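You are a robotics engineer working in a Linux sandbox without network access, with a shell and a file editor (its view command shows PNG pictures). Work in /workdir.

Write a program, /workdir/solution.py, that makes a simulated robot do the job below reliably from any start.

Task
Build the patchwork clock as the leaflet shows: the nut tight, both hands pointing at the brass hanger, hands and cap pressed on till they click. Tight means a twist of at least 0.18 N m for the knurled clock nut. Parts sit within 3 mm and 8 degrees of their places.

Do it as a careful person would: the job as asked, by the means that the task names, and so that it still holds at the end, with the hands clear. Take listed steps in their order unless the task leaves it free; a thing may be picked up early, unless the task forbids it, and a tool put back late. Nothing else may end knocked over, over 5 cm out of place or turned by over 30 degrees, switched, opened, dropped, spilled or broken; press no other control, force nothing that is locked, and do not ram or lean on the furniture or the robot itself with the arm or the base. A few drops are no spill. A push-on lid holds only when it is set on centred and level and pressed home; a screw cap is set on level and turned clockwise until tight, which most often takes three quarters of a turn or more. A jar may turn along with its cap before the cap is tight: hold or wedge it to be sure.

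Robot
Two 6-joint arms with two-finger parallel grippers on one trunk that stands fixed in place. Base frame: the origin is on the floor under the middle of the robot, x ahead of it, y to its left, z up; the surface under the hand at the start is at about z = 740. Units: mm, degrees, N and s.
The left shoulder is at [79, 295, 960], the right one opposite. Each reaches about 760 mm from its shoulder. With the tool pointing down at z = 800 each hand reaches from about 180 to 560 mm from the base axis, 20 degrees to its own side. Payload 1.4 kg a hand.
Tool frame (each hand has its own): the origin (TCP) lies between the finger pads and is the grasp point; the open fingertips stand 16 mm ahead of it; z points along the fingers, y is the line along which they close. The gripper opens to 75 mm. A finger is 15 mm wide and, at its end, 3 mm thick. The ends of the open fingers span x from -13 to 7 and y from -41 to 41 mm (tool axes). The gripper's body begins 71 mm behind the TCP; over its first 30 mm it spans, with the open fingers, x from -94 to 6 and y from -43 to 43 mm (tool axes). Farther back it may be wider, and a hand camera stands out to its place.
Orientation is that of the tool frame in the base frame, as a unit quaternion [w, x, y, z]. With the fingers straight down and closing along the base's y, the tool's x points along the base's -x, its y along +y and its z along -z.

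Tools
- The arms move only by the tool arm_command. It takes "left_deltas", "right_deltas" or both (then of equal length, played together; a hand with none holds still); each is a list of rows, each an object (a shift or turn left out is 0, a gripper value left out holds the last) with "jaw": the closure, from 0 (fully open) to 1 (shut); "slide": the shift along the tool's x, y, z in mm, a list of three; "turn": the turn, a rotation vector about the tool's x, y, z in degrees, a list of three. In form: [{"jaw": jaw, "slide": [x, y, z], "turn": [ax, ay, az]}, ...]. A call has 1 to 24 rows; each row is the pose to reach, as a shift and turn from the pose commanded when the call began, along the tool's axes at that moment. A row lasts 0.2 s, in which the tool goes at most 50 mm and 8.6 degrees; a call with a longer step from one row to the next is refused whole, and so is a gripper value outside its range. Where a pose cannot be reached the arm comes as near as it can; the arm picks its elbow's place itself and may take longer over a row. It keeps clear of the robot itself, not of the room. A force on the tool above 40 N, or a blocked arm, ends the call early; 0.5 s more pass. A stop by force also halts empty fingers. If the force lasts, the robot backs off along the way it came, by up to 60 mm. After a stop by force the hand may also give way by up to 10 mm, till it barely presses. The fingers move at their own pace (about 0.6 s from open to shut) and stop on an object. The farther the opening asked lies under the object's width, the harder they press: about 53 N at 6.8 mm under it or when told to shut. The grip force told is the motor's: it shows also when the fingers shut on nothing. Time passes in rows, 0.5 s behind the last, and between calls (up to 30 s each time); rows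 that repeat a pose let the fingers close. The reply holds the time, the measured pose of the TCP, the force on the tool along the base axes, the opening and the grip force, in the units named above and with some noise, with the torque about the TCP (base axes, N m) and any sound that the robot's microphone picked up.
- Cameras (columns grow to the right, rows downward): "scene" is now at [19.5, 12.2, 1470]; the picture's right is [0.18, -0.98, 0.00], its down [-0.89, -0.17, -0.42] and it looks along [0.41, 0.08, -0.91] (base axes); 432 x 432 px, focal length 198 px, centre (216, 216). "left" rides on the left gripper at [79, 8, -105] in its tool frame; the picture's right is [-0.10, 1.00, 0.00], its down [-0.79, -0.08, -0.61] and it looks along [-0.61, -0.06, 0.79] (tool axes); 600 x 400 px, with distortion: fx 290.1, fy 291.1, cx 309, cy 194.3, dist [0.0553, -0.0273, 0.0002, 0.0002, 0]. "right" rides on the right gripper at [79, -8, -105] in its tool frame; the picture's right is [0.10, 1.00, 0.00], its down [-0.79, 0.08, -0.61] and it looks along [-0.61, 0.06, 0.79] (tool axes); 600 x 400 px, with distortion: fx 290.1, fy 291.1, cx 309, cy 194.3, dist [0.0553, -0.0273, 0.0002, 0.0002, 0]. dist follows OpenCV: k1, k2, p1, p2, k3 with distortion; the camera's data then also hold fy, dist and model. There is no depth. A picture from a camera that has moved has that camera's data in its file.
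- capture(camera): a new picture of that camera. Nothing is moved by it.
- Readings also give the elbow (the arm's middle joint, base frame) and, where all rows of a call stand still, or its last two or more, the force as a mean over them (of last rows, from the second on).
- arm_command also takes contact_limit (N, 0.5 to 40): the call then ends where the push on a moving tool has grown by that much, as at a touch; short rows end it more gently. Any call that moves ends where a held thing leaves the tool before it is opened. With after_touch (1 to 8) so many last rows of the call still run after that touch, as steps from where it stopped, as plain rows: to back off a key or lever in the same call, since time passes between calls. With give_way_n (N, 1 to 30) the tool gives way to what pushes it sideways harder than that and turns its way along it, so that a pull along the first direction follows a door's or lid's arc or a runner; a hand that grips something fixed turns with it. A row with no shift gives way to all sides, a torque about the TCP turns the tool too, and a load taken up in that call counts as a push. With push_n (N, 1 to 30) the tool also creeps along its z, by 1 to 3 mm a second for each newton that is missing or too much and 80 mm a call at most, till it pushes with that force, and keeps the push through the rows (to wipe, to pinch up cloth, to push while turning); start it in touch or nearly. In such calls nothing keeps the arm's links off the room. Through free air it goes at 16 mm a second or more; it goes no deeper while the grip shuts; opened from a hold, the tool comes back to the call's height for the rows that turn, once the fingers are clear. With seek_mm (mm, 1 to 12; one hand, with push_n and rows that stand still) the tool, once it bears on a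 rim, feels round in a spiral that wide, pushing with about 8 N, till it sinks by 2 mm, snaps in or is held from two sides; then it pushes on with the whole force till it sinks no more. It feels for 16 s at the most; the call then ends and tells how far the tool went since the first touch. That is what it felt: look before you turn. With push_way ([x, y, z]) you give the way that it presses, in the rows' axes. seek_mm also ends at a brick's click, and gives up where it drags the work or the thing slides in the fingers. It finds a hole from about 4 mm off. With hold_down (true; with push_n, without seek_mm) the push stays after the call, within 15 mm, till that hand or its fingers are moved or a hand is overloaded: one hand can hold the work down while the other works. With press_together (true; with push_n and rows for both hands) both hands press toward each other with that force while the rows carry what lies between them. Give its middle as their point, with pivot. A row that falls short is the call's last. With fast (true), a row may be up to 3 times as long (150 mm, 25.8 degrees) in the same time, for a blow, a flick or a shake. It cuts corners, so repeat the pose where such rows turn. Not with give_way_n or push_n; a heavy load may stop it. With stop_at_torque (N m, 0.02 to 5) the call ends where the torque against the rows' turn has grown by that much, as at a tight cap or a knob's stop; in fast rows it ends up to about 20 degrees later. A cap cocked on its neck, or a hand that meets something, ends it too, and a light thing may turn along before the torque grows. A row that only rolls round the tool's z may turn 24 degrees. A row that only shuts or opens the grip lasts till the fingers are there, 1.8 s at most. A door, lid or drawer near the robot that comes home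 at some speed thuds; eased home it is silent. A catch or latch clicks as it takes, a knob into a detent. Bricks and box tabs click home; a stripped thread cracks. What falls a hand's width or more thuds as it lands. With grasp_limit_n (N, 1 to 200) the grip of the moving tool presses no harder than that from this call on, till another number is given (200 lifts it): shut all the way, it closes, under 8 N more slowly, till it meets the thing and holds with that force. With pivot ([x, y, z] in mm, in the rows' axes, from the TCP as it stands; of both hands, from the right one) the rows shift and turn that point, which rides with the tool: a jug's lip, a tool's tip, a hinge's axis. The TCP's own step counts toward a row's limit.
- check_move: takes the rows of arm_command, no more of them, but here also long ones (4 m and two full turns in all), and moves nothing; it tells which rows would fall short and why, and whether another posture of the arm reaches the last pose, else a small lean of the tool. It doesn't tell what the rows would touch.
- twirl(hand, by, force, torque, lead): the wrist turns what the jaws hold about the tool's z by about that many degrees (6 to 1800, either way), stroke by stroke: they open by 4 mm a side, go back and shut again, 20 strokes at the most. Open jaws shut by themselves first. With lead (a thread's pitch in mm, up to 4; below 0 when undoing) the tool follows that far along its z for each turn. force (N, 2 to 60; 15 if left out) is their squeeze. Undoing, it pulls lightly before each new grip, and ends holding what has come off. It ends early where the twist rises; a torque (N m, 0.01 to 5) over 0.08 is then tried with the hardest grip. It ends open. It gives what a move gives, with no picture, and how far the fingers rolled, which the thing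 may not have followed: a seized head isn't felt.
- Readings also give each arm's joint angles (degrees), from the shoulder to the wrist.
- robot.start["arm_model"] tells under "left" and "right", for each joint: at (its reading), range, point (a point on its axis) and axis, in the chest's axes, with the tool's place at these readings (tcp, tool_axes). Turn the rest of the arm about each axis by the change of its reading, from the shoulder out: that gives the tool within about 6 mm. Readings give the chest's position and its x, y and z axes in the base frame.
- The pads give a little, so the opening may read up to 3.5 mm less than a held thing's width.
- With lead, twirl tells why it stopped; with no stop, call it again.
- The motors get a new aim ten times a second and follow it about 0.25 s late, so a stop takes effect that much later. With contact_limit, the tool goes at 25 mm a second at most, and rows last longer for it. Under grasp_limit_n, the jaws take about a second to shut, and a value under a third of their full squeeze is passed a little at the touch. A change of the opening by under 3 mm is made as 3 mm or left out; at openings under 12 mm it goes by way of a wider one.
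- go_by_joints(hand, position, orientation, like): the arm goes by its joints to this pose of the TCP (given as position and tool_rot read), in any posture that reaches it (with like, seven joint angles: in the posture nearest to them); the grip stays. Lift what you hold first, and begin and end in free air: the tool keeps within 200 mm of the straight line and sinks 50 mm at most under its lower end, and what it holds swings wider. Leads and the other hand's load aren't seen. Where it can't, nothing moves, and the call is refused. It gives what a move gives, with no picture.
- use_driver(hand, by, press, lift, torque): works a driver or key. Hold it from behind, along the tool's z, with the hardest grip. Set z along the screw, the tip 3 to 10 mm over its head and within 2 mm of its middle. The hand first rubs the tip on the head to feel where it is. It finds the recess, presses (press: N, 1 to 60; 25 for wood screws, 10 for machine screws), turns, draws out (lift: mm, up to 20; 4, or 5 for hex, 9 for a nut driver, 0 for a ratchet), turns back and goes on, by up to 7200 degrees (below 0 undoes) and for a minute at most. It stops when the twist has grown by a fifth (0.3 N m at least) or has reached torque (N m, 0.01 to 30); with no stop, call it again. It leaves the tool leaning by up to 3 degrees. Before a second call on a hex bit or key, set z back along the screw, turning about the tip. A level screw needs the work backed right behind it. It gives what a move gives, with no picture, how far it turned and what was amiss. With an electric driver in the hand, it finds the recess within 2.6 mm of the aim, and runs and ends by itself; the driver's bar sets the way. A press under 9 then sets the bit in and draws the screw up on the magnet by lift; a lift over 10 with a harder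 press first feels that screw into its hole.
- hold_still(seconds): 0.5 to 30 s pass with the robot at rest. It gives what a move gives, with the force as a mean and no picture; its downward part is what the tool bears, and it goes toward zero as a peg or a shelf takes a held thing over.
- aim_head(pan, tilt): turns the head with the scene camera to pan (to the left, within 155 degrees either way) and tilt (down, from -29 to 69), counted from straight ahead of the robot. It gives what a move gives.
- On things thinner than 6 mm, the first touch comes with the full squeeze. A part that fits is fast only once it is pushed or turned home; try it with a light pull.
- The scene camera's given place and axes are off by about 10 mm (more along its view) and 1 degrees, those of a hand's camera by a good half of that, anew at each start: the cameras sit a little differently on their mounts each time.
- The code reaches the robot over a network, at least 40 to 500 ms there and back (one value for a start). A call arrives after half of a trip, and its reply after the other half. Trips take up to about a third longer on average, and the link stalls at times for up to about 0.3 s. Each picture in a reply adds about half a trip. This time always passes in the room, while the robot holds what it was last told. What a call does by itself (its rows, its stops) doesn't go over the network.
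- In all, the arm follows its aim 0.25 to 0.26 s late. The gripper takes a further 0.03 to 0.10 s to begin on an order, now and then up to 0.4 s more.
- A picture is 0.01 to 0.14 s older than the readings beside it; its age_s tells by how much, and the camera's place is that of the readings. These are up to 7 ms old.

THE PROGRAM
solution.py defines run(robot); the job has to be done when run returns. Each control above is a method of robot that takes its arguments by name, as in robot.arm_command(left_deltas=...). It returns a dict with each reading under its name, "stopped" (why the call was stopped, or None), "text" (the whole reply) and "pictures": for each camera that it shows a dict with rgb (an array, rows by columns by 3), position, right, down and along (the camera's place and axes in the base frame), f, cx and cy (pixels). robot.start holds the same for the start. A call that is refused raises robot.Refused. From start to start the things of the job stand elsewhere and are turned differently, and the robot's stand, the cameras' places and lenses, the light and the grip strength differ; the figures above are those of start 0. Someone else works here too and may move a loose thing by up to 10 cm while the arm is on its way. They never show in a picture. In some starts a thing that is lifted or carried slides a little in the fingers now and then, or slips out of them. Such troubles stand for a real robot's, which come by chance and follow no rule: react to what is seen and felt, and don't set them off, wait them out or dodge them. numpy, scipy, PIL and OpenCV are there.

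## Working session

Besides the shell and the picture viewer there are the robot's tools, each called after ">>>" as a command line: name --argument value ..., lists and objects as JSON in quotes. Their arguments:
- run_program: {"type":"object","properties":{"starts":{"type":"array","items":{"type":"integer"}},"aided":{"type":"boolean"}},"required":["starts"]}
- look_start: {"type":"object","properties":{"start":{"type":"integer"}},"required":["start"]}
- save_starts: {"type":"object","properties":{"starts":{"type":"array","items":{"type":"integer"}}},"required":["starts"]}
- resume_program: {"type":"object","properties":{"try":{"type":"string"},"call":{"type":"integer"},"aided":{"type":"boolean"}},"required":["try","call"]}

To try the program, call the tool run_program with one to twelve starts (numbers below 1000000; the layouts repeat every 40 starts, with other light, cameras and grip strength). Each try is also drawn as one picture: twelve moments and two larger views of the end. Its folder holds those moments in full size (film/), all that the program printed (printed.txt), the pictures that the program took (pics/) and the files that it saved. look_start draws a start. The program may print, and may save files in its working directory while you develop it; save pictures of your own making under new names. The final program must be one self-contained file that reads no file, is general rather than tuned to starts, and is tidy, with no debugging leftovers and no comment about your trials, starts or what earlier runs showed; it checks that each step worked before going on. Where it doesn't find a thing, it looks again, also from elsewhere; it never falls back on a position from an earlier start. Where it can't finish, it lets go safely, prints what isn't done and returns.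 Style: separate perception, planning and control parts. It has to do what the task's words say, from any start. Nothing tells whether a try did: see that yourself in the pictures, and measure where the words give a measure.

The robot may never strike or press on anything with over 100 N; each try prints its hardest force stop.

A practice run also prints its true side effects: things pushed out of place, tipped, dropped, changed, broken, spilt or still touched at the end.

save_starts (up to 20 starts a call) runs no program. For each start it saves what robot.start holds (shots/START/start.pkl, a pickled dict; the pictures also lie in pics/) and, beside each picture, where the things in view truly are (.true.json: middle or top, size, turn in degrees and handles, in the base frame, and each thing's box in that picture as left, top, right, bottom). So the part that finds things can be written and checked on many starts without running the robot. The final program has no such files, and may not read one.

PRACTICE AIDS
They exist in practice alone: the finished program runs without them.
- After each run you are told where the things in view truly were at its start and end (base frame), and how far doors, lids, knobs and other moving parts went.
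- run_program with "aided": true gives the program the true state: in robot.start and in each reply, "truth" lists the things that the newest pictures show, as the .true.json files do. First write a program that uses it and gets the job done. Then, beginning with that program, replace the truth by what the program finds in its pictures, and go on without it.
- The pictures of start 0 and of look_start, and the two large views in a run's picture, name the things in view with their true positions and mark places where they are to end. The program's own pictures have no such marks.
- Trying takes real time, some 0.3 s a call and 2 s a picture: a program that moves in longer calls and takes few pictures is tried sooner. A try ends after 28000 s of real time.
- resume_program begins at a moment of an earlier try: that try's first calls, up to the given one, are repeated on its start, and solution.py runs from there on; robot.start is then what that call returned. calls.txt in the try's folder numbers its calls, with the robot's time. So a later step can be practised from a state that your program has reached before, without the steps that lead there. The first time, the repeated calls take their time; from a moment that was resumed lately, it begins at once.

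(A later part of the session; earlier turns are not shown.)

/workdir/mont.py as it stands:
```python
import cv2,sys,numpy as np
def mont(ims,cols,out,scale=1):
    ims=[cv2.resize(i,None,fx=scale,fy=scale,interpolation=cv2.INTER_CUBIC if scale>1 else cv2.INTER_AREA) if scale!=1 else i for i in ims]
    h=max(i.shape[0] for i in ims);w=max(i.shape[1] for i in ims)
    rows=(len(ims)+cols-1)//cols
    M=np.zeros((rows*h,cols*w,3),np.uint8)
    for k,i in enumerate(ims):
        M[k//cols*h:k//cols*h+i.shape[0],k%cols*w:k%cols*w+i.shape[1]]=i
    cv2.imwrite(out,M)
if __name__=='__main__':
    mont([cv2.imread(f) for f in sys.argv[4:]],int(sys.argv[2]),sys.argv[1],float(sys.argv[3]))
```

View /workdir/tmp/m.png

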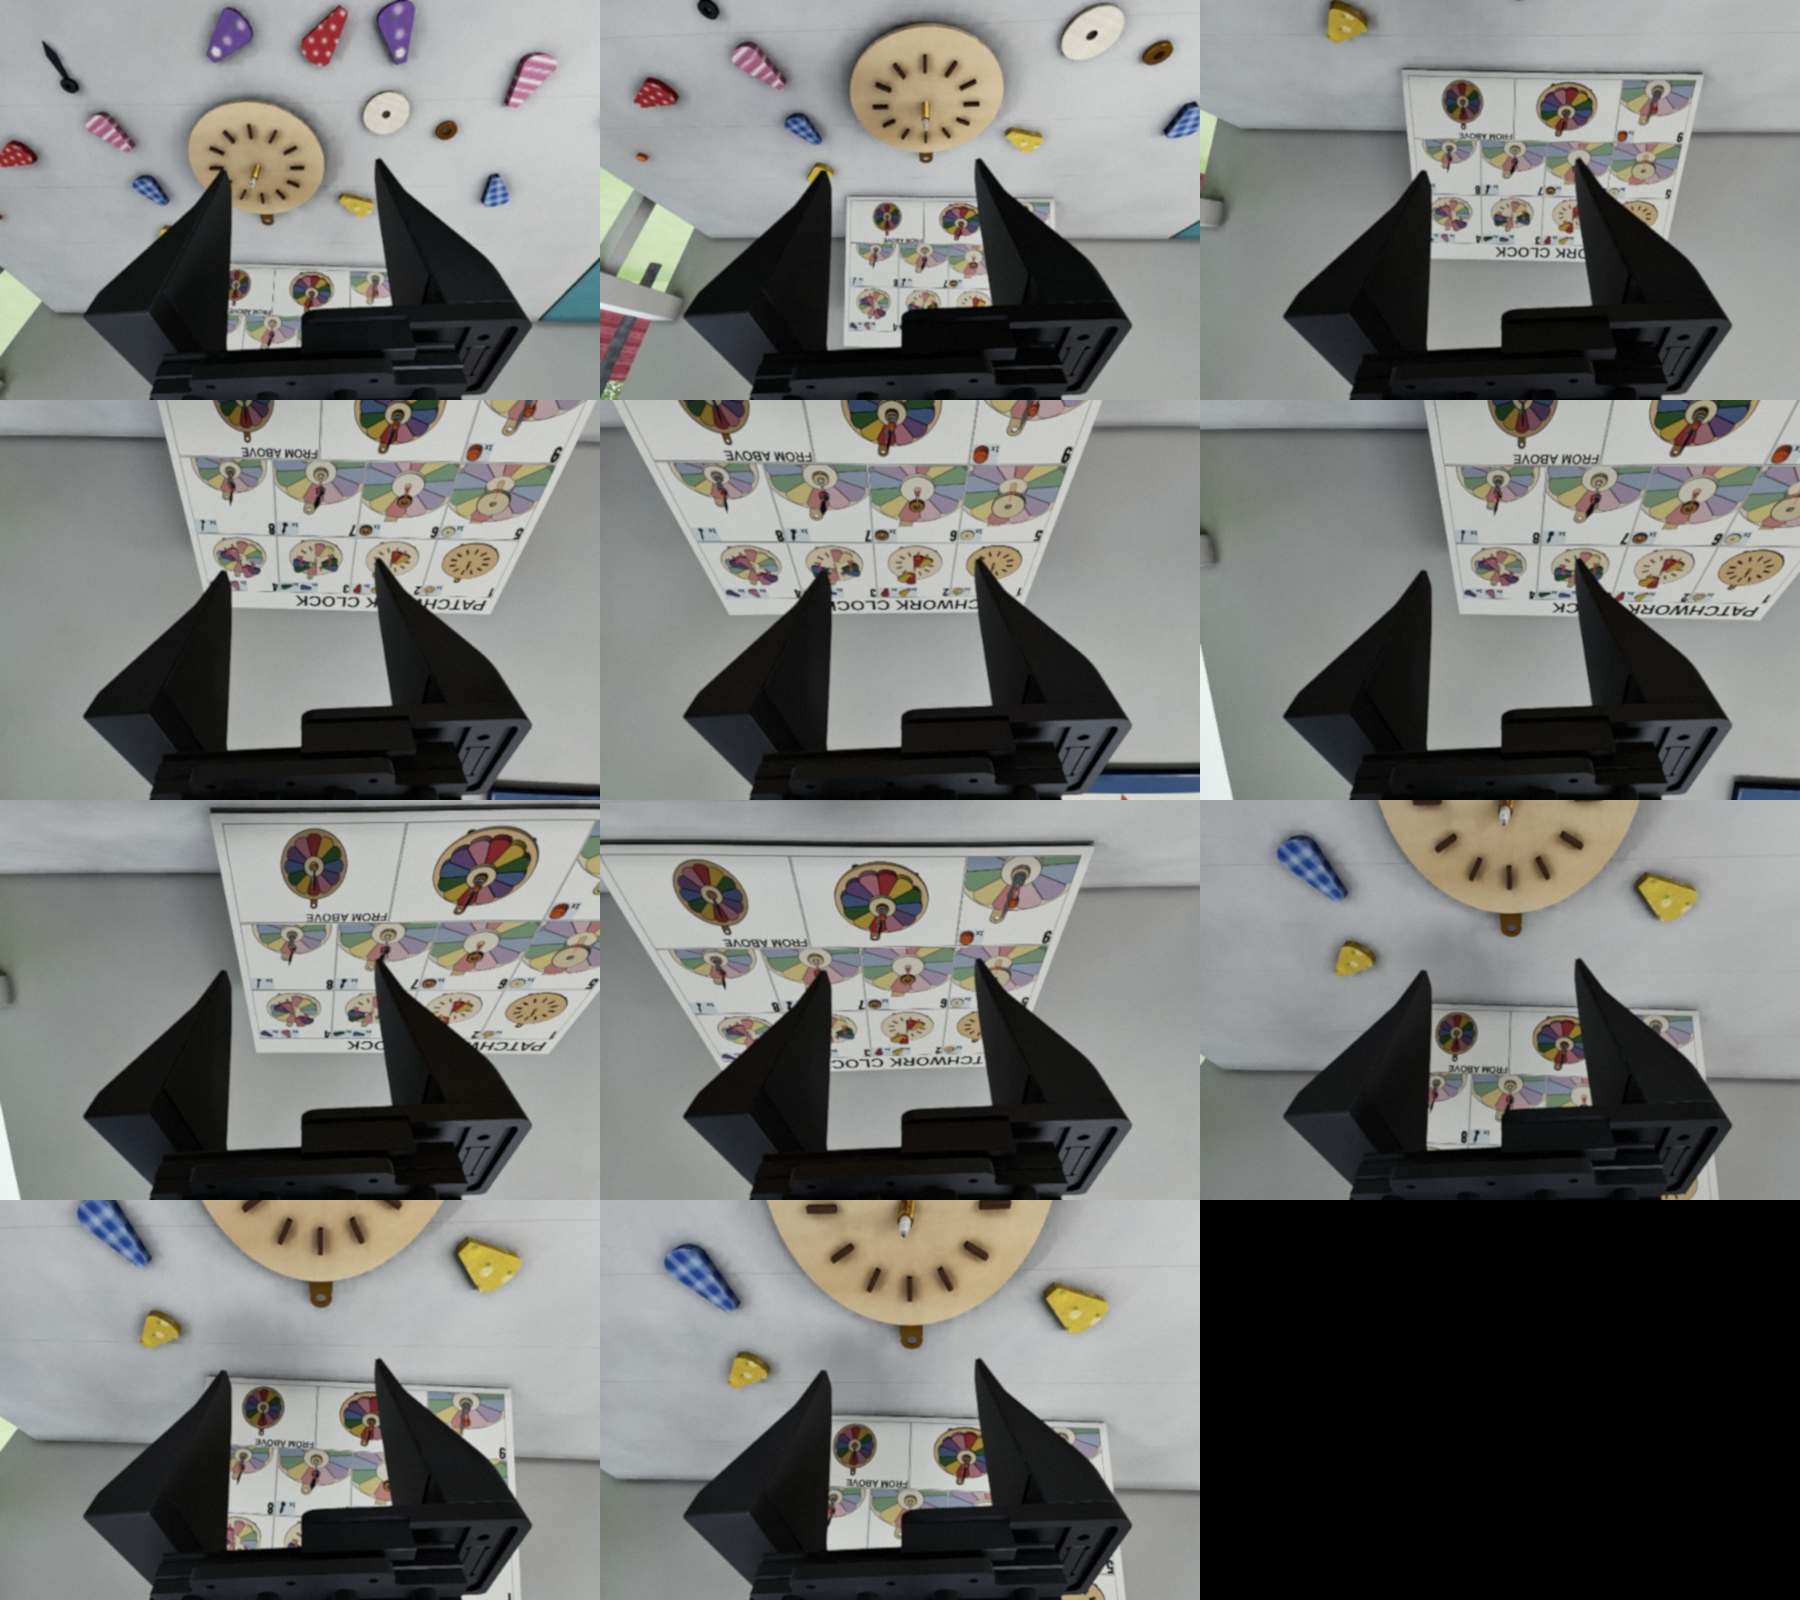

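View /workdir/runs/003_start0/film.png

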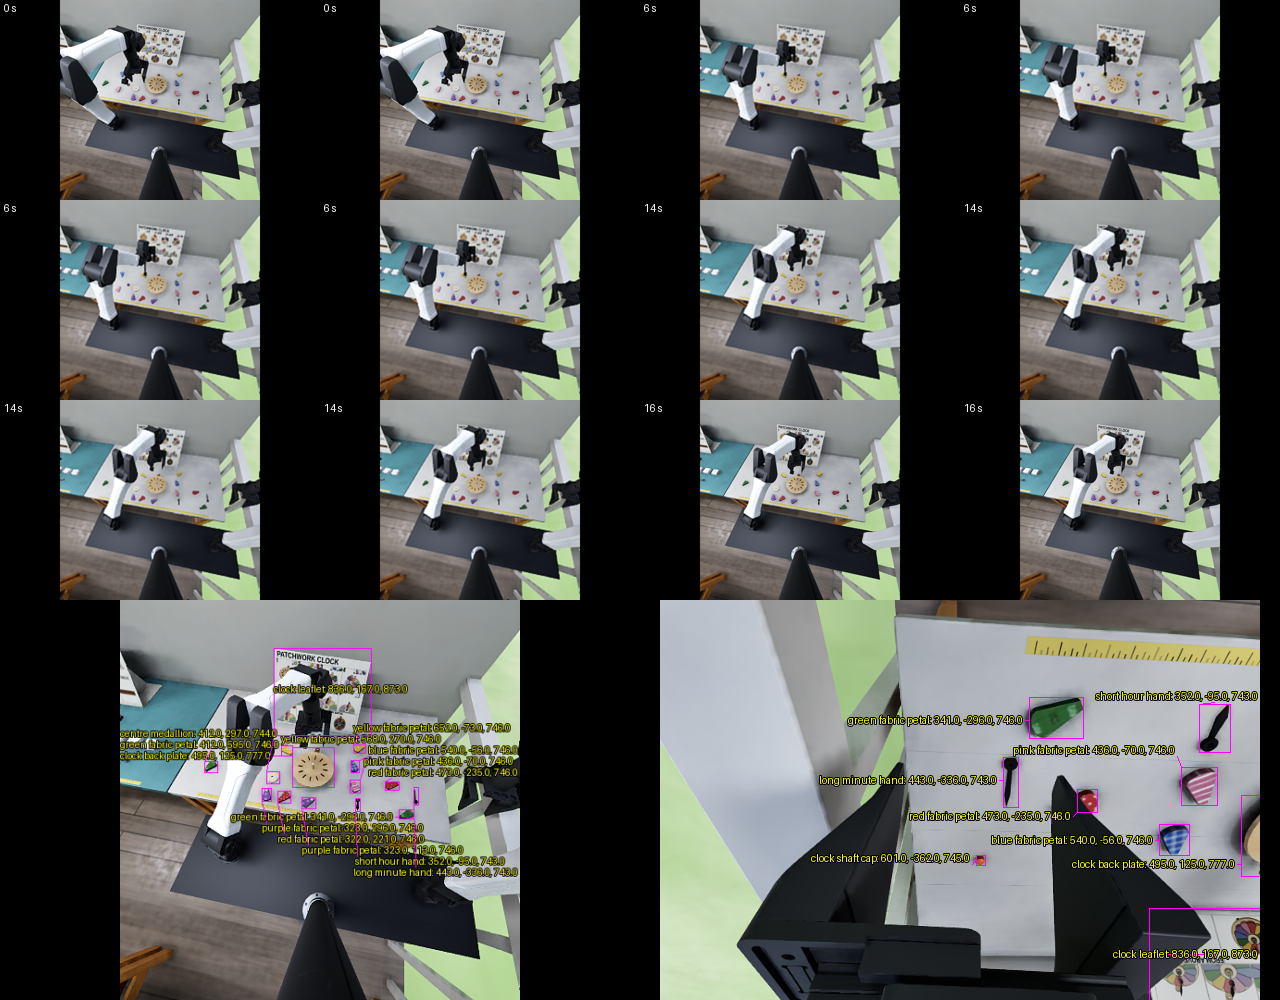

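```bash
cd /workdir; python3 -c "
from mont import *
a=cv2.imread('runs/003_start0/pics/013_left.png')[::-1,::-1][130:400,0:400]
b=cv2.imread('runs/003_start0/pics/009_left.png')[::-1,::-1][160:400,80:600]
mont([a,b],1,'tmp/m.png',3.2)
"
```

```text
(no output)
```

View /workdir/tmp/m.png

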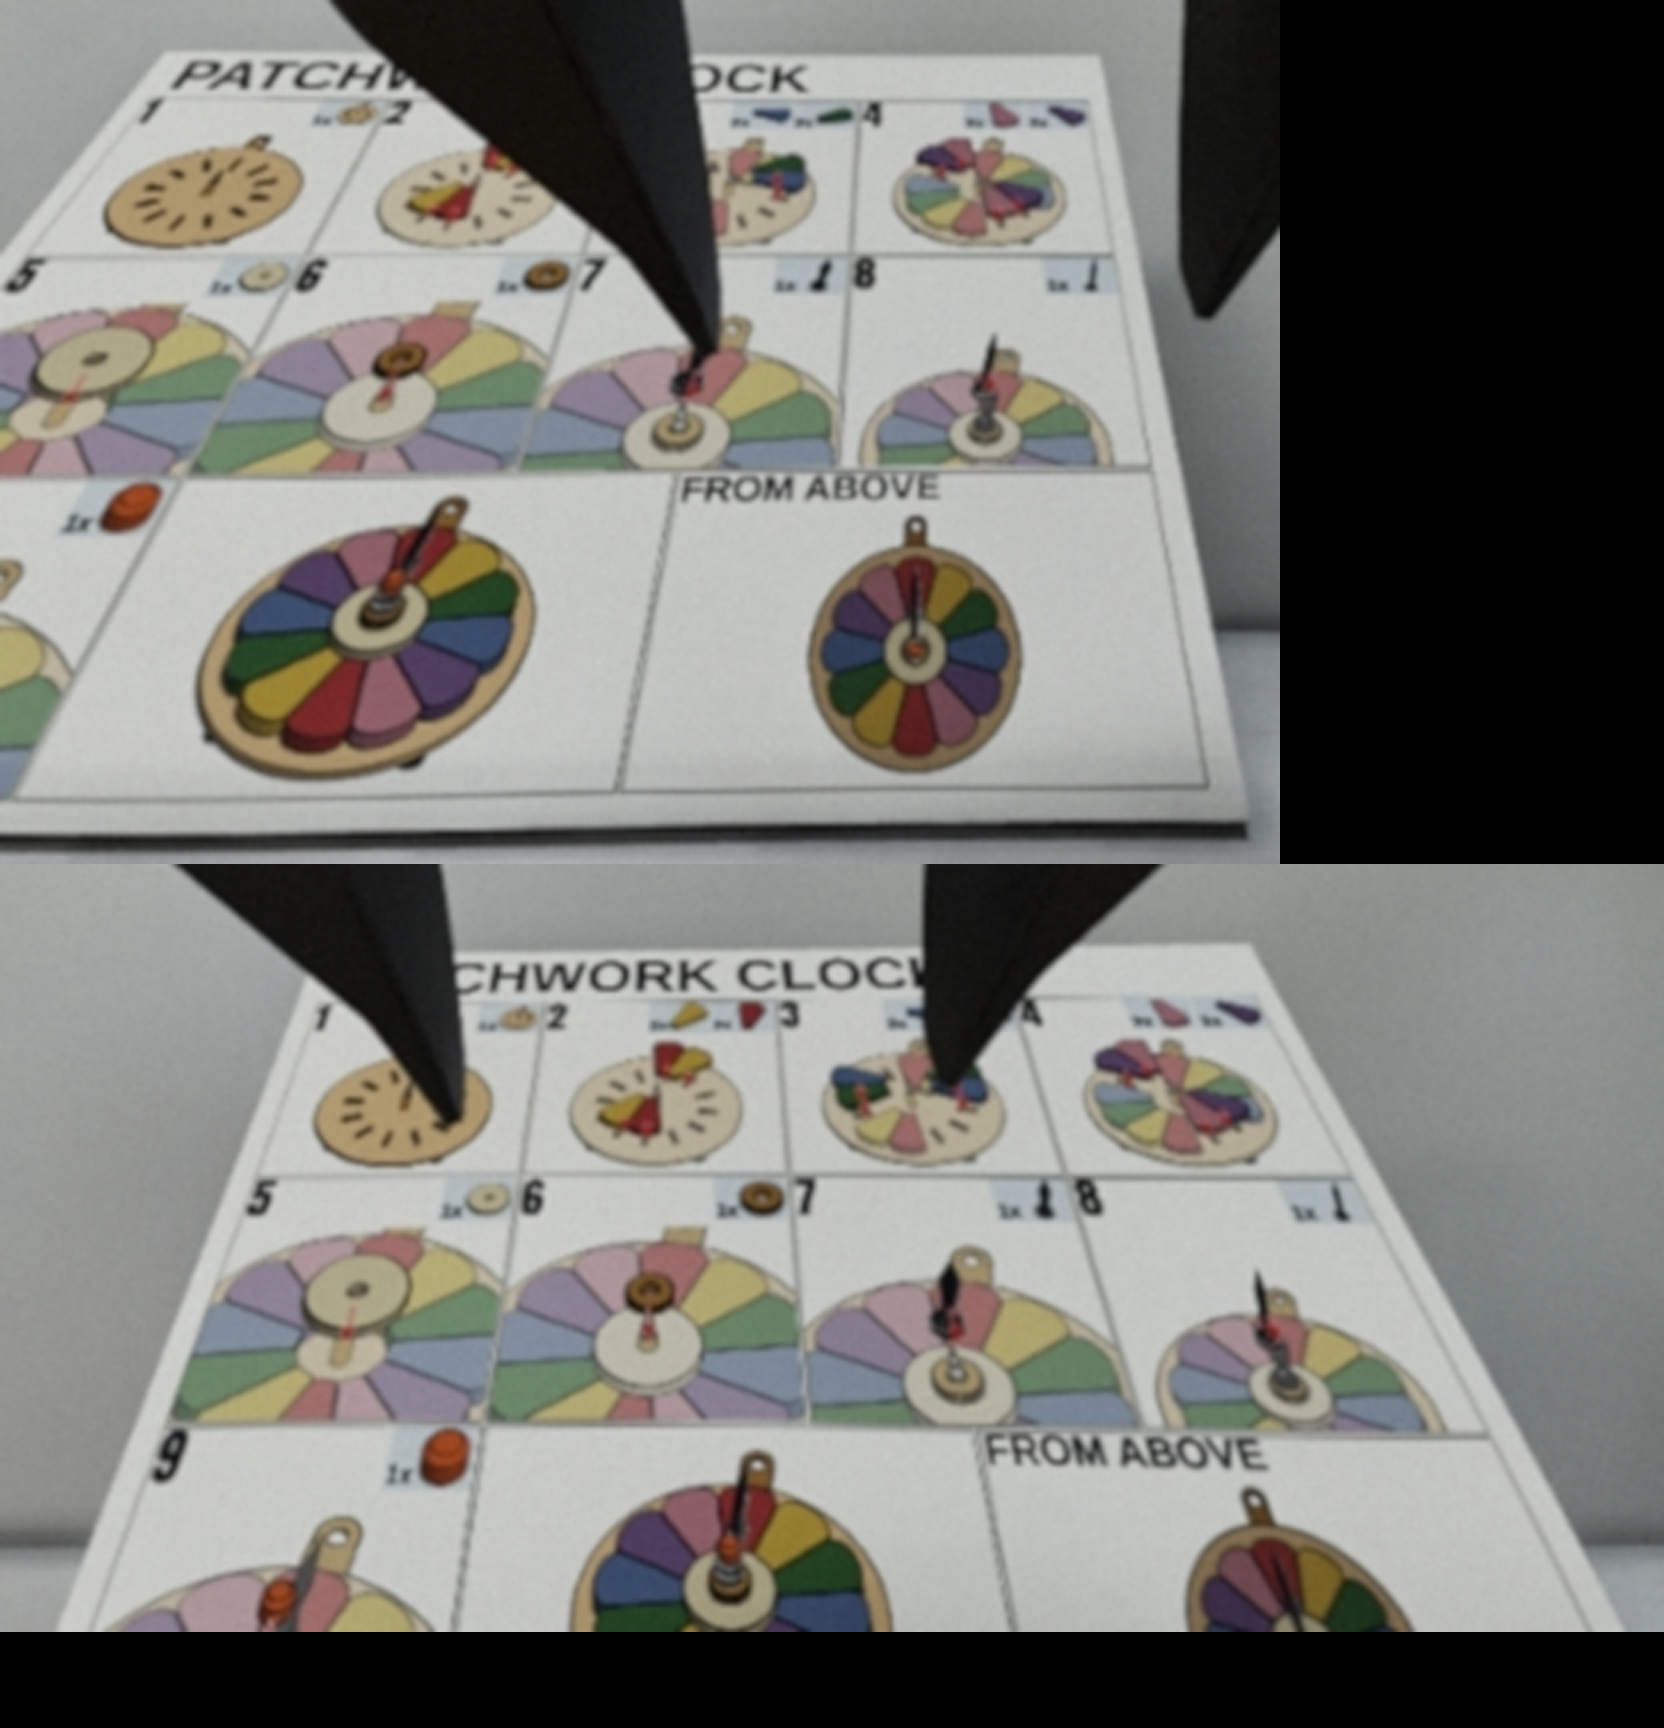

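```bash
cd /workdir; cat > kin0.py <<'E'
import pickle,numpy as np
from scipy.spatial.transform import Rotation as Rot
np.set_printoptions(precision=2,suppress=True,linewidth=200)
def fk(m,q):
    R=np.eye(3);t=np.zeros(3);P=[];A=[]
    for j in range(7):
        a=np.array(m['axis'][j]);p=np.array(m['point'][j])
        P.append(R@p+t);A.append(R@a)
        if not a.any(): continue
        a=a/np.linalg.norm(a)
        Rj=Rot.from_rotvec(a*np.radians(q[j]-m['at'][j])).as_matrix()
        t=t+R@(p-Rj@p);R=R@Rj
    return R@m['tcp']+t,R@np.array(m['tool_axes']).T,np.array(P),np.array(A)
for i in range(4):
  d=pickle.load(open(f'shots/{i}/start.pkl','rb'))
  for s in ['left','right']:
    m=d['arm_model'][s]
    p,R,P,A=fk(m,[0,0,0,90,0,90,0])
    print(i,s,p,R.ravel());
    if i<2: print(np.c_[P,A])
    Rt=Rot.from_quat(np.roll(d[s+'_tool_rot'],-1)).as_matrix()
    pic=d['pictures'][s]
    print('  cam',Rt.T@(pic['position']-d[s+'_position']),(Rt.T@np.c_[pic['right'],pic['down'],pic['along']]).T.ravel(),pic['f'],pic['fy'],pic['cx'],pic['cy'],pic['dist'])
for i in range(20):
  d=pickle.load(open(f'shots/{i}/start.pkl','rb'))
  print(i,[(d['pictures'][s]['f'],d['pictures'][s]['cx'],d['pictures'][s]['cy']) for s in ['left','right','scene']],d['pictures']['scene']['position'],d['head pan, tilt'],d['chest position'])
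E
python3 kin0.py
```

```text
0 left [565.41 300.04 279.89] [-0.  0.  1.  0.  1. -0. -1. -0. -0.]
[[ 60.   300.   -40.9    0.     0.    -1.  ]
 [ 80.04 299.97   0.     0.     1.     0.  ]
 [ 80.04 299.97   0.     0.     0.     0.  ]
 [ 79.99 300.01 264.01   0.     1.     0.  ]
 [325.06 299.95 324.     0.     1.     0.  ]
 [399.14 299.97 363.5    0.    -0.     1.  ]
 [434.37 300.05 323.97  -1.     0.     0.  ]]
  cam [  78.58    7.62 -105.13] [-0.1   1.    0.   -0.79 -0.08 -0.61 -0.61 -0.06  0.79] 290.1 291.1 309.0 194.3 [ 0.06 -0.03  0.    0.    0.  ]
0 right [ 565.26 -300.06  279.9 ] [-0.  0.  1. -0.  1. -0. -1. -0. -0.]
[[  60.   -300.    -40.9     0.      0.      1.  ]
 [  80.06 -300.      0.      0.      1.      0.  ]
 [  80.06 -300.      0.      0.      0.      0.  ]
 [  80.03 -300.01  263.98    0.      1.      0.  ]
 [ 325.03 -300.03  323.96    0.      1.      0.  ]
 [ 398.99 -299.97  363.48   -0.      0.     -1.  ]
 [ 434.35 -300.03  323.95    1.     -0.     -0.  ]]
  cam [  78.72   -7.99 -104.68] [ 0.1   1.   -0.   -0.79  0.08 -0.61 -0.61  0.06  0.79] 290.1 291.1 309.0 194.3 [ 0.06 -0.03  0.    0.    0.  ]
1 left [565.36 300.06 279.89] [-0.  0.  1. -0.  1.  0. -1. -0. -0.]
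[[ 60.   300.   -40.9    0.     0.    -1.  ]
 [ 80.02 299.93   0.    -0.     1.     0.  ]
 [ 80.02 299.93   0.     0.     0.     0.  ]
 [ 80.04 300.02 263.97  -0.     1.     0.  ]
 [325.06 300.01 323.99  -0.     1.    -0.  ]
 [399.03 300.   363.46   0.     0.     1.  ]
 [434.37 300.   323.91  -1.    -0.     0.  ]]
  cam [  80.35    7.77 -105.03] [-0.1   1.    0.   -0.79 -0.08 -0.61 -0.61 -0.06  0.79] 290.1 291.1 309.0 194.3 [ 0.06 -0.03  0.    0.    0.  ]
1 right [ 565.25 -299.97  280.1 ] [ 0. -0.  1.  0.  1.  0. -1.  0. -0.]
[[  60.   -300.    -40.9     0.      0.      1.  ]
 [  79.97 -299.93    0.      0.      1.      0.  ]
 [  79.97 -299.93    0.      0.      0.      0.  ]
 [  80.03 -299.95  264.01    0.      1.      0.  ]
 [ 324.94 -300.    324.      0.      1.      0.  ]
 [ 399.   -300.    363.5     0.     -0.     -1.  ]
 [ 434.24 -299.99  324.09    1.      0.     -0.  ]]
  cam [  79.45   -7.48 -104.28] [ 0.1   1.    0.   -0.79  0.08 -0.61 -0.61  0.06  0.79] 290.1 291.1 309.0 194.3 [ 0.06 -0.03  0.    0.    0.  ]
2 left [565.27 300.03 279.97] [-0. -0.  1.  0.  1.  0. -1.  0. -0.]
  cam [  78.72    8.1  -104.73] [-0.1   1.    0.   -0.79 -0.08 -0.61 -0.61 -0.06  0.79] 290.1 291.1 309.0 194.3 [ 0.06 -0.03  0.    0.    0.  ]
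2 right [ 565.35 -300.06  280.02] [-0.  0.  1.  0.  1. -0. -1.  0. -0.]
  cam [  78.7   -7.6 -104.8] [ 0.1   1.    0.   -0.79  0.08 -0.61 -0.61  0.06  0.79] 290.1 291.1 309.0 194.3 [ 0.06 -0.03  0.    0.    0.  ]
3 left [565.32 300.   280.05] [-0. -0.  1.  0.  1.  0. -1.  0. -0.]
  cam [  78.6     7.02 -104.92] [-0.1   1.   -0.   -0.79 -0.08 -0.61 -0.61 -0.06  0.79] 290.1 291.1 309.0 194.3 [ 0.06 -0.03  0.    0.    0.  ]
3 right [ 565.23 -300.09  280.03] [ 0.  0.  1.  0.  1. -0. -1.  0. -0.]
  cam [  78.93   -7.86 -104.81] [ 0.1   1.   -0.   -0.79  0.07 -0.61 -0.61  0.06  0.79] 290.1 291.1 309.0 194.3 [ 0.06 -0.03  0.    0.    0.  ]
0 [(290.1, 309.0, 194.3), (290.1, 309.0, 194.3), (198.2, 216.0, 216.0)] [  19.5   12.2 1470. ] [10.6, 65.3] [-0.1, 0.0, 960.0]
1 [(290.1, 309.0, 194.3), (290.1, 309.0, 194.3), (169.2, 216.0, 216.0)] [  19.5   -9.7 1469.7] [-8.4, 65.5] [0.0, -0.0, 960.1]
2 [(290.1, 309.0, 194.3), (290.1, 309.0, 194.3), (206.6, 216.0, 216.0)] [  23.3   -1.8 1472.1] [-1.5, 63.5] [0.0, 0.2, 959.8]
3 [(290.1, 309.0, 194.3), (290.1, 309.0, 194.3), (202.0, 216.0, 216.0)] [  29.1   11.7 1478.2] [8.9, 58.7] [0.0, 0.1, 960.2]
4 [(290.1, 309.0, 194.3), (290.1, 309.0, 194.3), (168.0, 216.0, 216.0)] [  19.     9.1 1469.2] [8.0, 66.0] [0.0, 0.2, 959.8]
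5 [(290.1, 309.0, 194.3), (290.1, 309.0, 194.3), (183.3, 216.0, 216.0)] [  35.3   -3.8 1484. ] [-2.7, 54.5] [0.0, -0.1, 960.1]
6 [(290.1, 309.0, 194.3), (290.1, 309.0, 194.3), (202.8, 216.0, 216.0)] [  26.     8.6 1474.9] [6.9, 61.2] [0.0, -0.1, 960.1]
7 [(290.1, 309.0, 194.3), (290.1, 309.0, 194.3), (197.8, 216.0, 216.0)] [  19.1   12.1 1469.6] [10.5, 65.6] [-0.1, 0.0, 960.1]
8 [(290.1, 309.0, 194.3), (290.1, 309.0, 194.3), (220.1, 216.0, 216.0)] [  24.4    9.2 1473.6] [7.5, 62.3] [0.1, 0.1, 960.0]
9 [(290.1, 309.0, 194.3), (290.1, 309.0, 194.3), (169.6, 216.0, 216.0)] [  30.1   -9.7 1478.9] [-7.3, 58.2] [0.0, -0.1, 959.9]
10 [(290.1, 309.0, 194.3), (290.1, 309.0, 194.3), (181.2, 216.0, 216.0)] [  32.3   -7.9 1481. ] [-5.8, 56.6] [-0.1, -0.0, 959.9]
11 [(290.1, 309.0, 194.3), (290.1, 309.0, 194.3), (176.5, 216.0, 216.0)] [  28.2    5.4 1476.7] [4.2, 59.8] [0.2, 0.0, 960.0]
12 [(290.1, 309.0, 194.3), (290.1, 309.0, 194.3), (169.7, 216.0, 216.0)] [  26.3   13.5 1476. ] [10.5, 60.4] [0.0, 0.2, 960.0]
13 [(290.1, 309.0, 194.3), (290.1, 309.0, 194.3), (174.7, 216.0, 216.0)] [  21.3   20.2 1472.9] [16.7, 62.8] [0.1, -0.0, 960.2]
14 [(290.1, 309.0, 194.3), (290.1, 309.0, 194.3), (212.4, 216.0, 216.0)] [  32.2    7.6 1480.9] [5.6, 56.7] [-0.1, -0.1, 959.9]
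15 [(290.1, 309.0, 194.3), (290.1, 309.0, 194.3), (170.4, 216.0, 216.0)] [  40.6    6.7 1490.8] [4.4, 49.9] [0.1, -0.0, 960.1]
16 [(290.1, 309.0, 194.3), (290.1, 309.0, 194.3), (170.7, 216.0, 216.0)] [  20.5   12.1 1470.7] [10.3, 64.7] [-0.1, -0.1, 960.0]
17 [(290.1, 309.0, 194.3), (290.1, 309.0, 194.3), (180.8, 216.0, 216.0)] [  26.1   10.2 1475.2] [8.1, 61.0] [0.1, -0.2, 959.8]
18 [(290.1, 309.0, 194.3), (290.1, 309.0, 194.3), (161.0, 216.0, 216.0)] [  22.5  -13.3 1472.6] [-11.0, 63.1] [-0.1, 0.1, 960.2]
19 [(290.1, 309.0, 194.3), (290.1, 309.0, 194.3), (165.0, 216.0, 216.0)] [  37.3    8.7 1486.8] [6.0, 52.5] [-0.0, 0.0, 960.0]
```

```bash
cd /workdir; python3 -c "
from mont import *
ims=[cv2.imread(f'shots/{i}/pics/000_{s}.png')[:260] for i in range(2,20) for s in ['left' if i%2 else 'right']]
mont(ims,3,'tmp/m.png',1)
"
```

```text
(no output)
```

View /workdir/tmp/m.png

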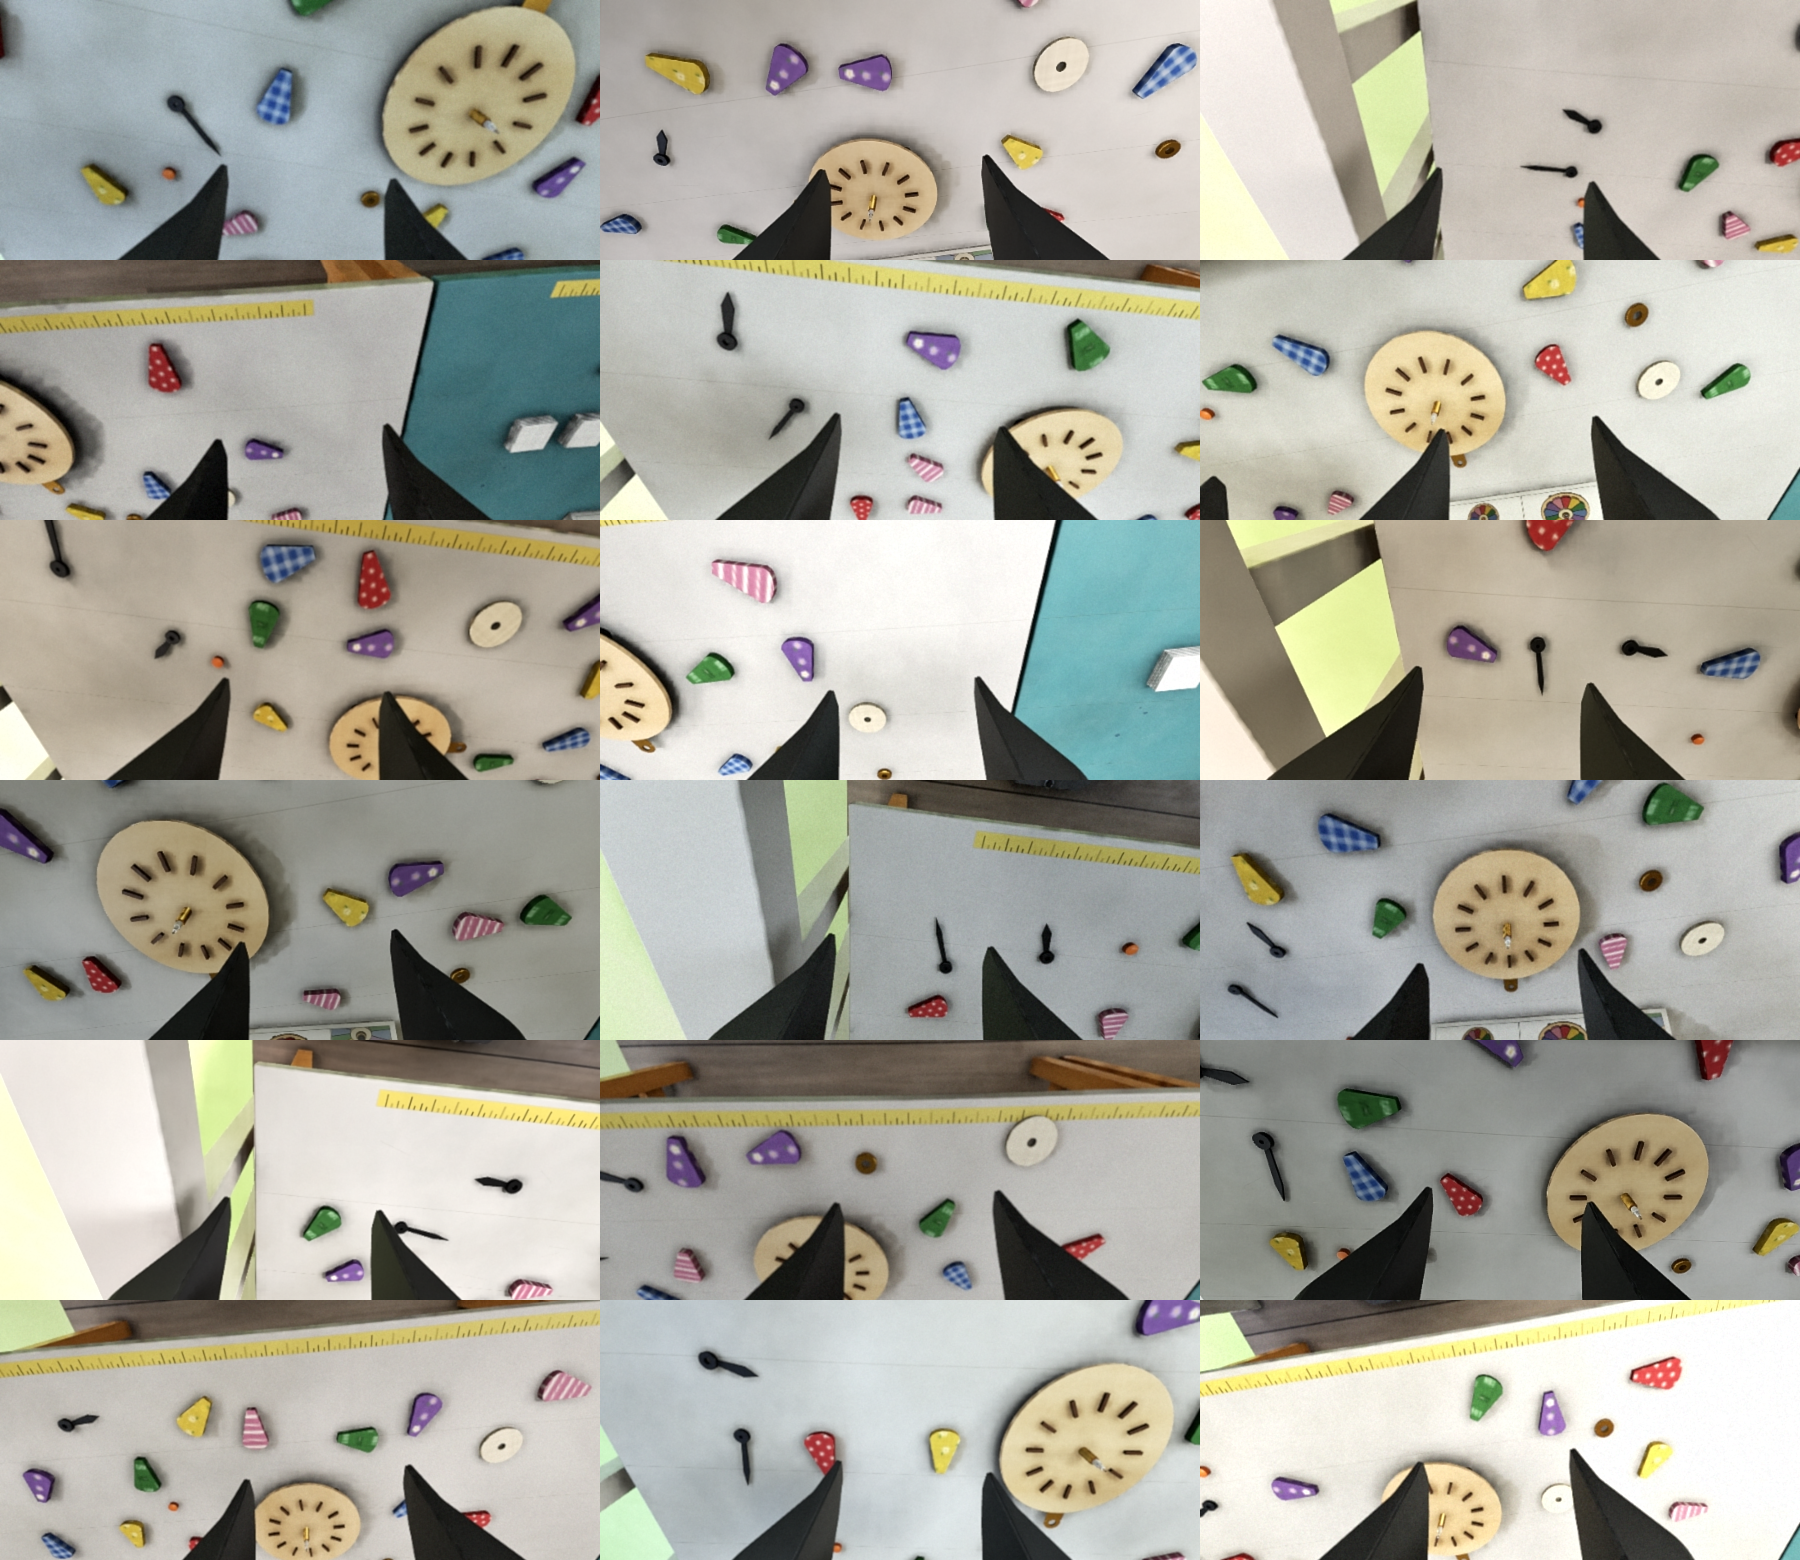

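```bash
cd /workdir; cat > base1.py <<'E'
import numpy as np, cv2, time, pickle
from scipy.spatial.transform import Rotation as Rot
np.set_printoptions(precision=2,suppress=True,linewidth=200)
def q2R(q): return Rot.from_quat([q[1],q[2],q[3],q[0]]).as_matrix()
DOWN=np.diag([-1.,1,-1])
def Rz(a): return Rot.from_euler('z',a,degrees=True).as_matrix()
def Ry(a): return Rot.from_euler('y',a,degrees=True).as_matrix()
def Rx(a): return Rot.from_euler('x',a,degrees=True).as_matrix()
def rv(R): return Rot.from_matrix(R).as_rotvec(degrees=True)
def Rv(w): return Rot.from_rotvec(w,degrees=True).as_matrix()
R0=np.array([[0,0,1.],[0,1,0],[-1,0,0]])
SG={'left':-1,'right':1}
def base(side): return np.array([60.,-300.*SG[side],960.])
def joints_of(reading,side):
    a=reading[side+'_joint angles'];s=SG[side]
    return np.array([s*a[0],a[1],a[3]-90,a[4],-s*(a[5]-90),s*a[6]])
def limits(side):
    lo=np.array([-148,-88,-88,-88,-88,-118.]);hi=np.array([173,118,85,88,88,118.])
    if side=='left': lo[0],hi[0]=-173,148
    return lo,hi
def fk(q,side,full=False):
    R=Rz(q[0]);P=[base(side)];A=[np.array([0,0,1.])]
    p=base(side)+R@[20,0,0];P.append(p);A.append(R[:,1]);R=R@Ry(q[1])
    p=p+R@[0,0,264];P.append(p);A.append(R[:,1]);R=R@Ry(q[2])
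    p=p+R@[245,0,60];P.append(p);A.append(R[:,1]);R=R@Ry(q[3])
    p=p+R@[74,0,0];P.append(p);A.append(R[:,2]);R=R@Rz(q[4])
    P.append(p);A.append(R[:,0]);R=R@Rx(q[5])
    p=p+R@[166.3,0,-44]
    if full: return p,R@R0,np.array(P),np.array(A)
    return p,R@R0
def ik(p,R,side):
    W=p-R@[44,0,166.3]-base(side)
    q1=np.degrees(np.arctan2(W[1],W[0]))
    M=Rz(-q1)@R@R0.T
    phi=np.degrees(np.arctan2(-M[2,0],M[0,0]));q5=np.degrees(np.arcsin(M[1,0]));q6=np.degrees(np.arctan2(-M[1,2],M[1,1]))
    x=np.hypot(W[0],W[1])-20-74*np.cos(np.radians(phi));z=W[2]+74*np.sin(np.radians(phi))
    d=np.hypot(x,z);l1=264;l2=np.hypot(245,60)
    if d>l1+l2-1e-6 or d<20: return None
    a=np.degrees(np.arccos((l1*l1+d*d-l2*l2)/(2*l1*d)));e=np.degrees(np.arccos((l1*l1+l2*l2-d*d)/(2*l1*l2)))
    q2=np.degrees(np.arctan2(x,z))-a
    q3=180-e-np.degrees(np.arctan2(245,60))
    return np.array([q1,q2,q3,phi-q2-q3,q5,q6])
def margin(q,side):
    if q is None: return -99
    lo,hi=limits(side);return min((q-lo).min(),(hi-q).min())
LOG=[]
class Arm:
    def __init__(s,robot,side):
        s.r=robot;s.side=side;s.last=robot.start
        s.p=np.array(robot.start[side+'_position'],float);s.R=q2R(robot.start[side+'_tool_rot'])
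    def meas(s):
        return np.array(s.last[s.side+'_position'],float),q2R(s.last[s.side+'_tool_rot'])
    def q(s): return joints_of(s.last,s.side)
    def path(s,poses,jaw=None,**kw):
        while poses:
            rows=[dict(slide=list(map(float,s.R.T@(p-s.p))),turn=list(map(float,rv(s.R.T@R)))) for p,R in poses[:24]]
            if jaw is not None:
                for r in rows: r['jaw']=jaw
            s.last=s.r.arm_command(**{s.side+'_deltas':rows},**kw)
            s.p,s.R=poses[:24][-1];poses=poses[24:]
            LOG.append(dict(kind='move',side=s.side,p=s.p,R=s.R,reply={k:v for k,v in s.last.items() if k!='pictures'}))
            if s.last['stopped']: print('STOP',s.last['stopped']);break
        return s.last
    def move(s,p,R,jaw=None,step=40,astep=8,hold=0,**kw):
        p=np.array(p,float);d=p-s.p;w=rv(s.R.T@R)
        n=max(1,int(np.ceil(max(np.linalg.norm(d)/step,np.linalg.norm(w)/astep))))
        return s.path([(s.p+d*k/n,s.R@Rv(w*k/n)) for k in range(1,n+1)]+[(p,R)]*hold,jaw,**kw)
    def jmove(s,p,R,jaw=None,hold=0):
        q0=ik(s.p,s.R,s.side);q1=ik(p,R,s.side)
        for n in range(1,200):
            ps=[fk(q0+(q1-q0)*k/n,s.side) for k in range(n+1)]
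            if all(np.linalg.norm(a[0]-b[0])<45 and np.linalg.norm(rv(a[1].T@b[1]))<8.3 for a,b in zip(ps,ps[1:])): break
        return s.path(ps[1:]+[ps[-1]]*hold,jaw)
    def cap(s,tag=''):
        r=s.r.capture(camera=s.side); pic=r['pictures'][s.side]
        LOG.append(dict(kind='pic',side=s.side,tag=tag,pic=pic,truth=r.get('truth'),p=s.p,R=s.R,reply={k:v for k,v in s.last.items() if k!='pictures'}))
        return pic
def dump(): pickle.dump(LOG,open('log.pkl','wb'))
E
python3 -c "
from base1 import *
for i in range(3):
  d=pickle.load(open(f'shots/{i}/start.pkl','rb'))
  for s in ['left','right']:
    q=joints_of(d,s);p,R=fk(q,s)
    print(p-d[s+'_position'],rv(R.T@q2R(d[s+'_tool_rot'])),ik(p,R,s)-q)
# reach table
for tilt in [0,10,20,30,40,50]:
  for yaw in [0,90]:
    out=[]
    for z in [760,800,840,900]:
        ok=[r for r in range(50,900,5) if margin(ik(base('left')*[1,1,0]+[r,0,z],Ry(-tilt)@Rz(yaw)@DOWN,'left'),'left')>3]
        out.append((min(ok),max(ok)))
    print(tilt,yaw,out)
"
cat base1.py > solution.py; cat >> solution.py <<'E'
def run(robot):
    th=robot.start['truth']
    c=np.array([t for t in th if 'plate' in t['name']][0]['centre'])
    rng=np.random.default_rng(0)
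    for side in ['left','right']:
        A=Arm(robot,side)
        other=Arm(robot,'right') if side=='left' else None
        if other: other.jmove(np.array([280,-400,960.]),DOWN)
        n=0
        while n<24:
            az=np.degrees(np.arctan2(*(c-base(side))[1::-1]))
            R=Rz(az)@Ry(-rng.uniform(-5,45))@Rx(rng.uniform(-15,15))@Rz(rng.uniform(-110,110))@DOWN
            look=np.array([-0.35,0,0.93])
            cam=c+[0,0,-15]+rng.normal(0,15,3)*[1,1,0]-R@look*rng.uniform(210,340)
            p=cam-R@[79,0,-105]
            if p[2]<860 or cam[2]<880 or margin(ik(p,R,side),side)<5: continue
            q0=ik(A.p,A.R,side);q1=ik(p,R,side)
            if min(fk(q0+(q1-q0)*t,side)[0][2] for t in np.linspace(0,1,20))<855: continue
            A.jmove(p,R,hold=2);A.cap();n+=1
        A.jmove(np.array([280,-400.*SG[side],960.]),DOWN)
    dump()
E
```

```text
[-0.14  0.35 -0.16] [-0.01 -0.04  0.16] [ 0. -0. -0.  0.  0.  0.]
[ 0.12  0.12 -0.2 ] [ 0.08 -0.05 -0.02] [-0.  0.  0. -0. -0.  0.]
[-0.21 -0.34  0.14] [-0.02  0.02  0.04] [ 0.  0. -0.  0.  0.  0.]
[ 0.35  0.17 -0.24] [ 0.04  0.   -0.04] [ 0.  0. -0.  0.  0.  0.]
[-0.13 -0.13 -0.23] [-0.04 -0.06  0.03] [ 0. -0.  0.  0. -0.  0.]
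[ 0.1  -0.25  0.12] [ 0.03 -0.    0.01] [ 0.  0. -0.  0. -0.  0.]
0 0 [(70, 490), (50, 485), (50, 475), (50, 445)]
0 90 [(105, 530), (65, 525), (50, 515), (50, 485)]
10 0 [(110, 530), (70, 525), (50, 515), (50, 500)]
10 90 [(145, 570), (115, 570), (50, 560), (50, 540)]
20 0 [(155, 575), (120, 570), (50, 560), (50, 540)]
20 90 [(190, 615), (165, 610), (50, 605), (55, 585)]
30 0 [(200, 615), (175, 610), (80, 605), (50, 585)]
30 90 [(235, 650), (220, 650), (50, 645), (75, 630)]
40 0 [(240, 655), (225, 650), (175, 645), (95, 630)]
40 90 [(265, 685), (265, 685), (50, 680), (95, 670)]
50 0 [(275, 690), (270, 690), (250, 685), (145, 675)]
50 90 [(65, 715), (65, 715), (65, 715), (100, 705)]
```

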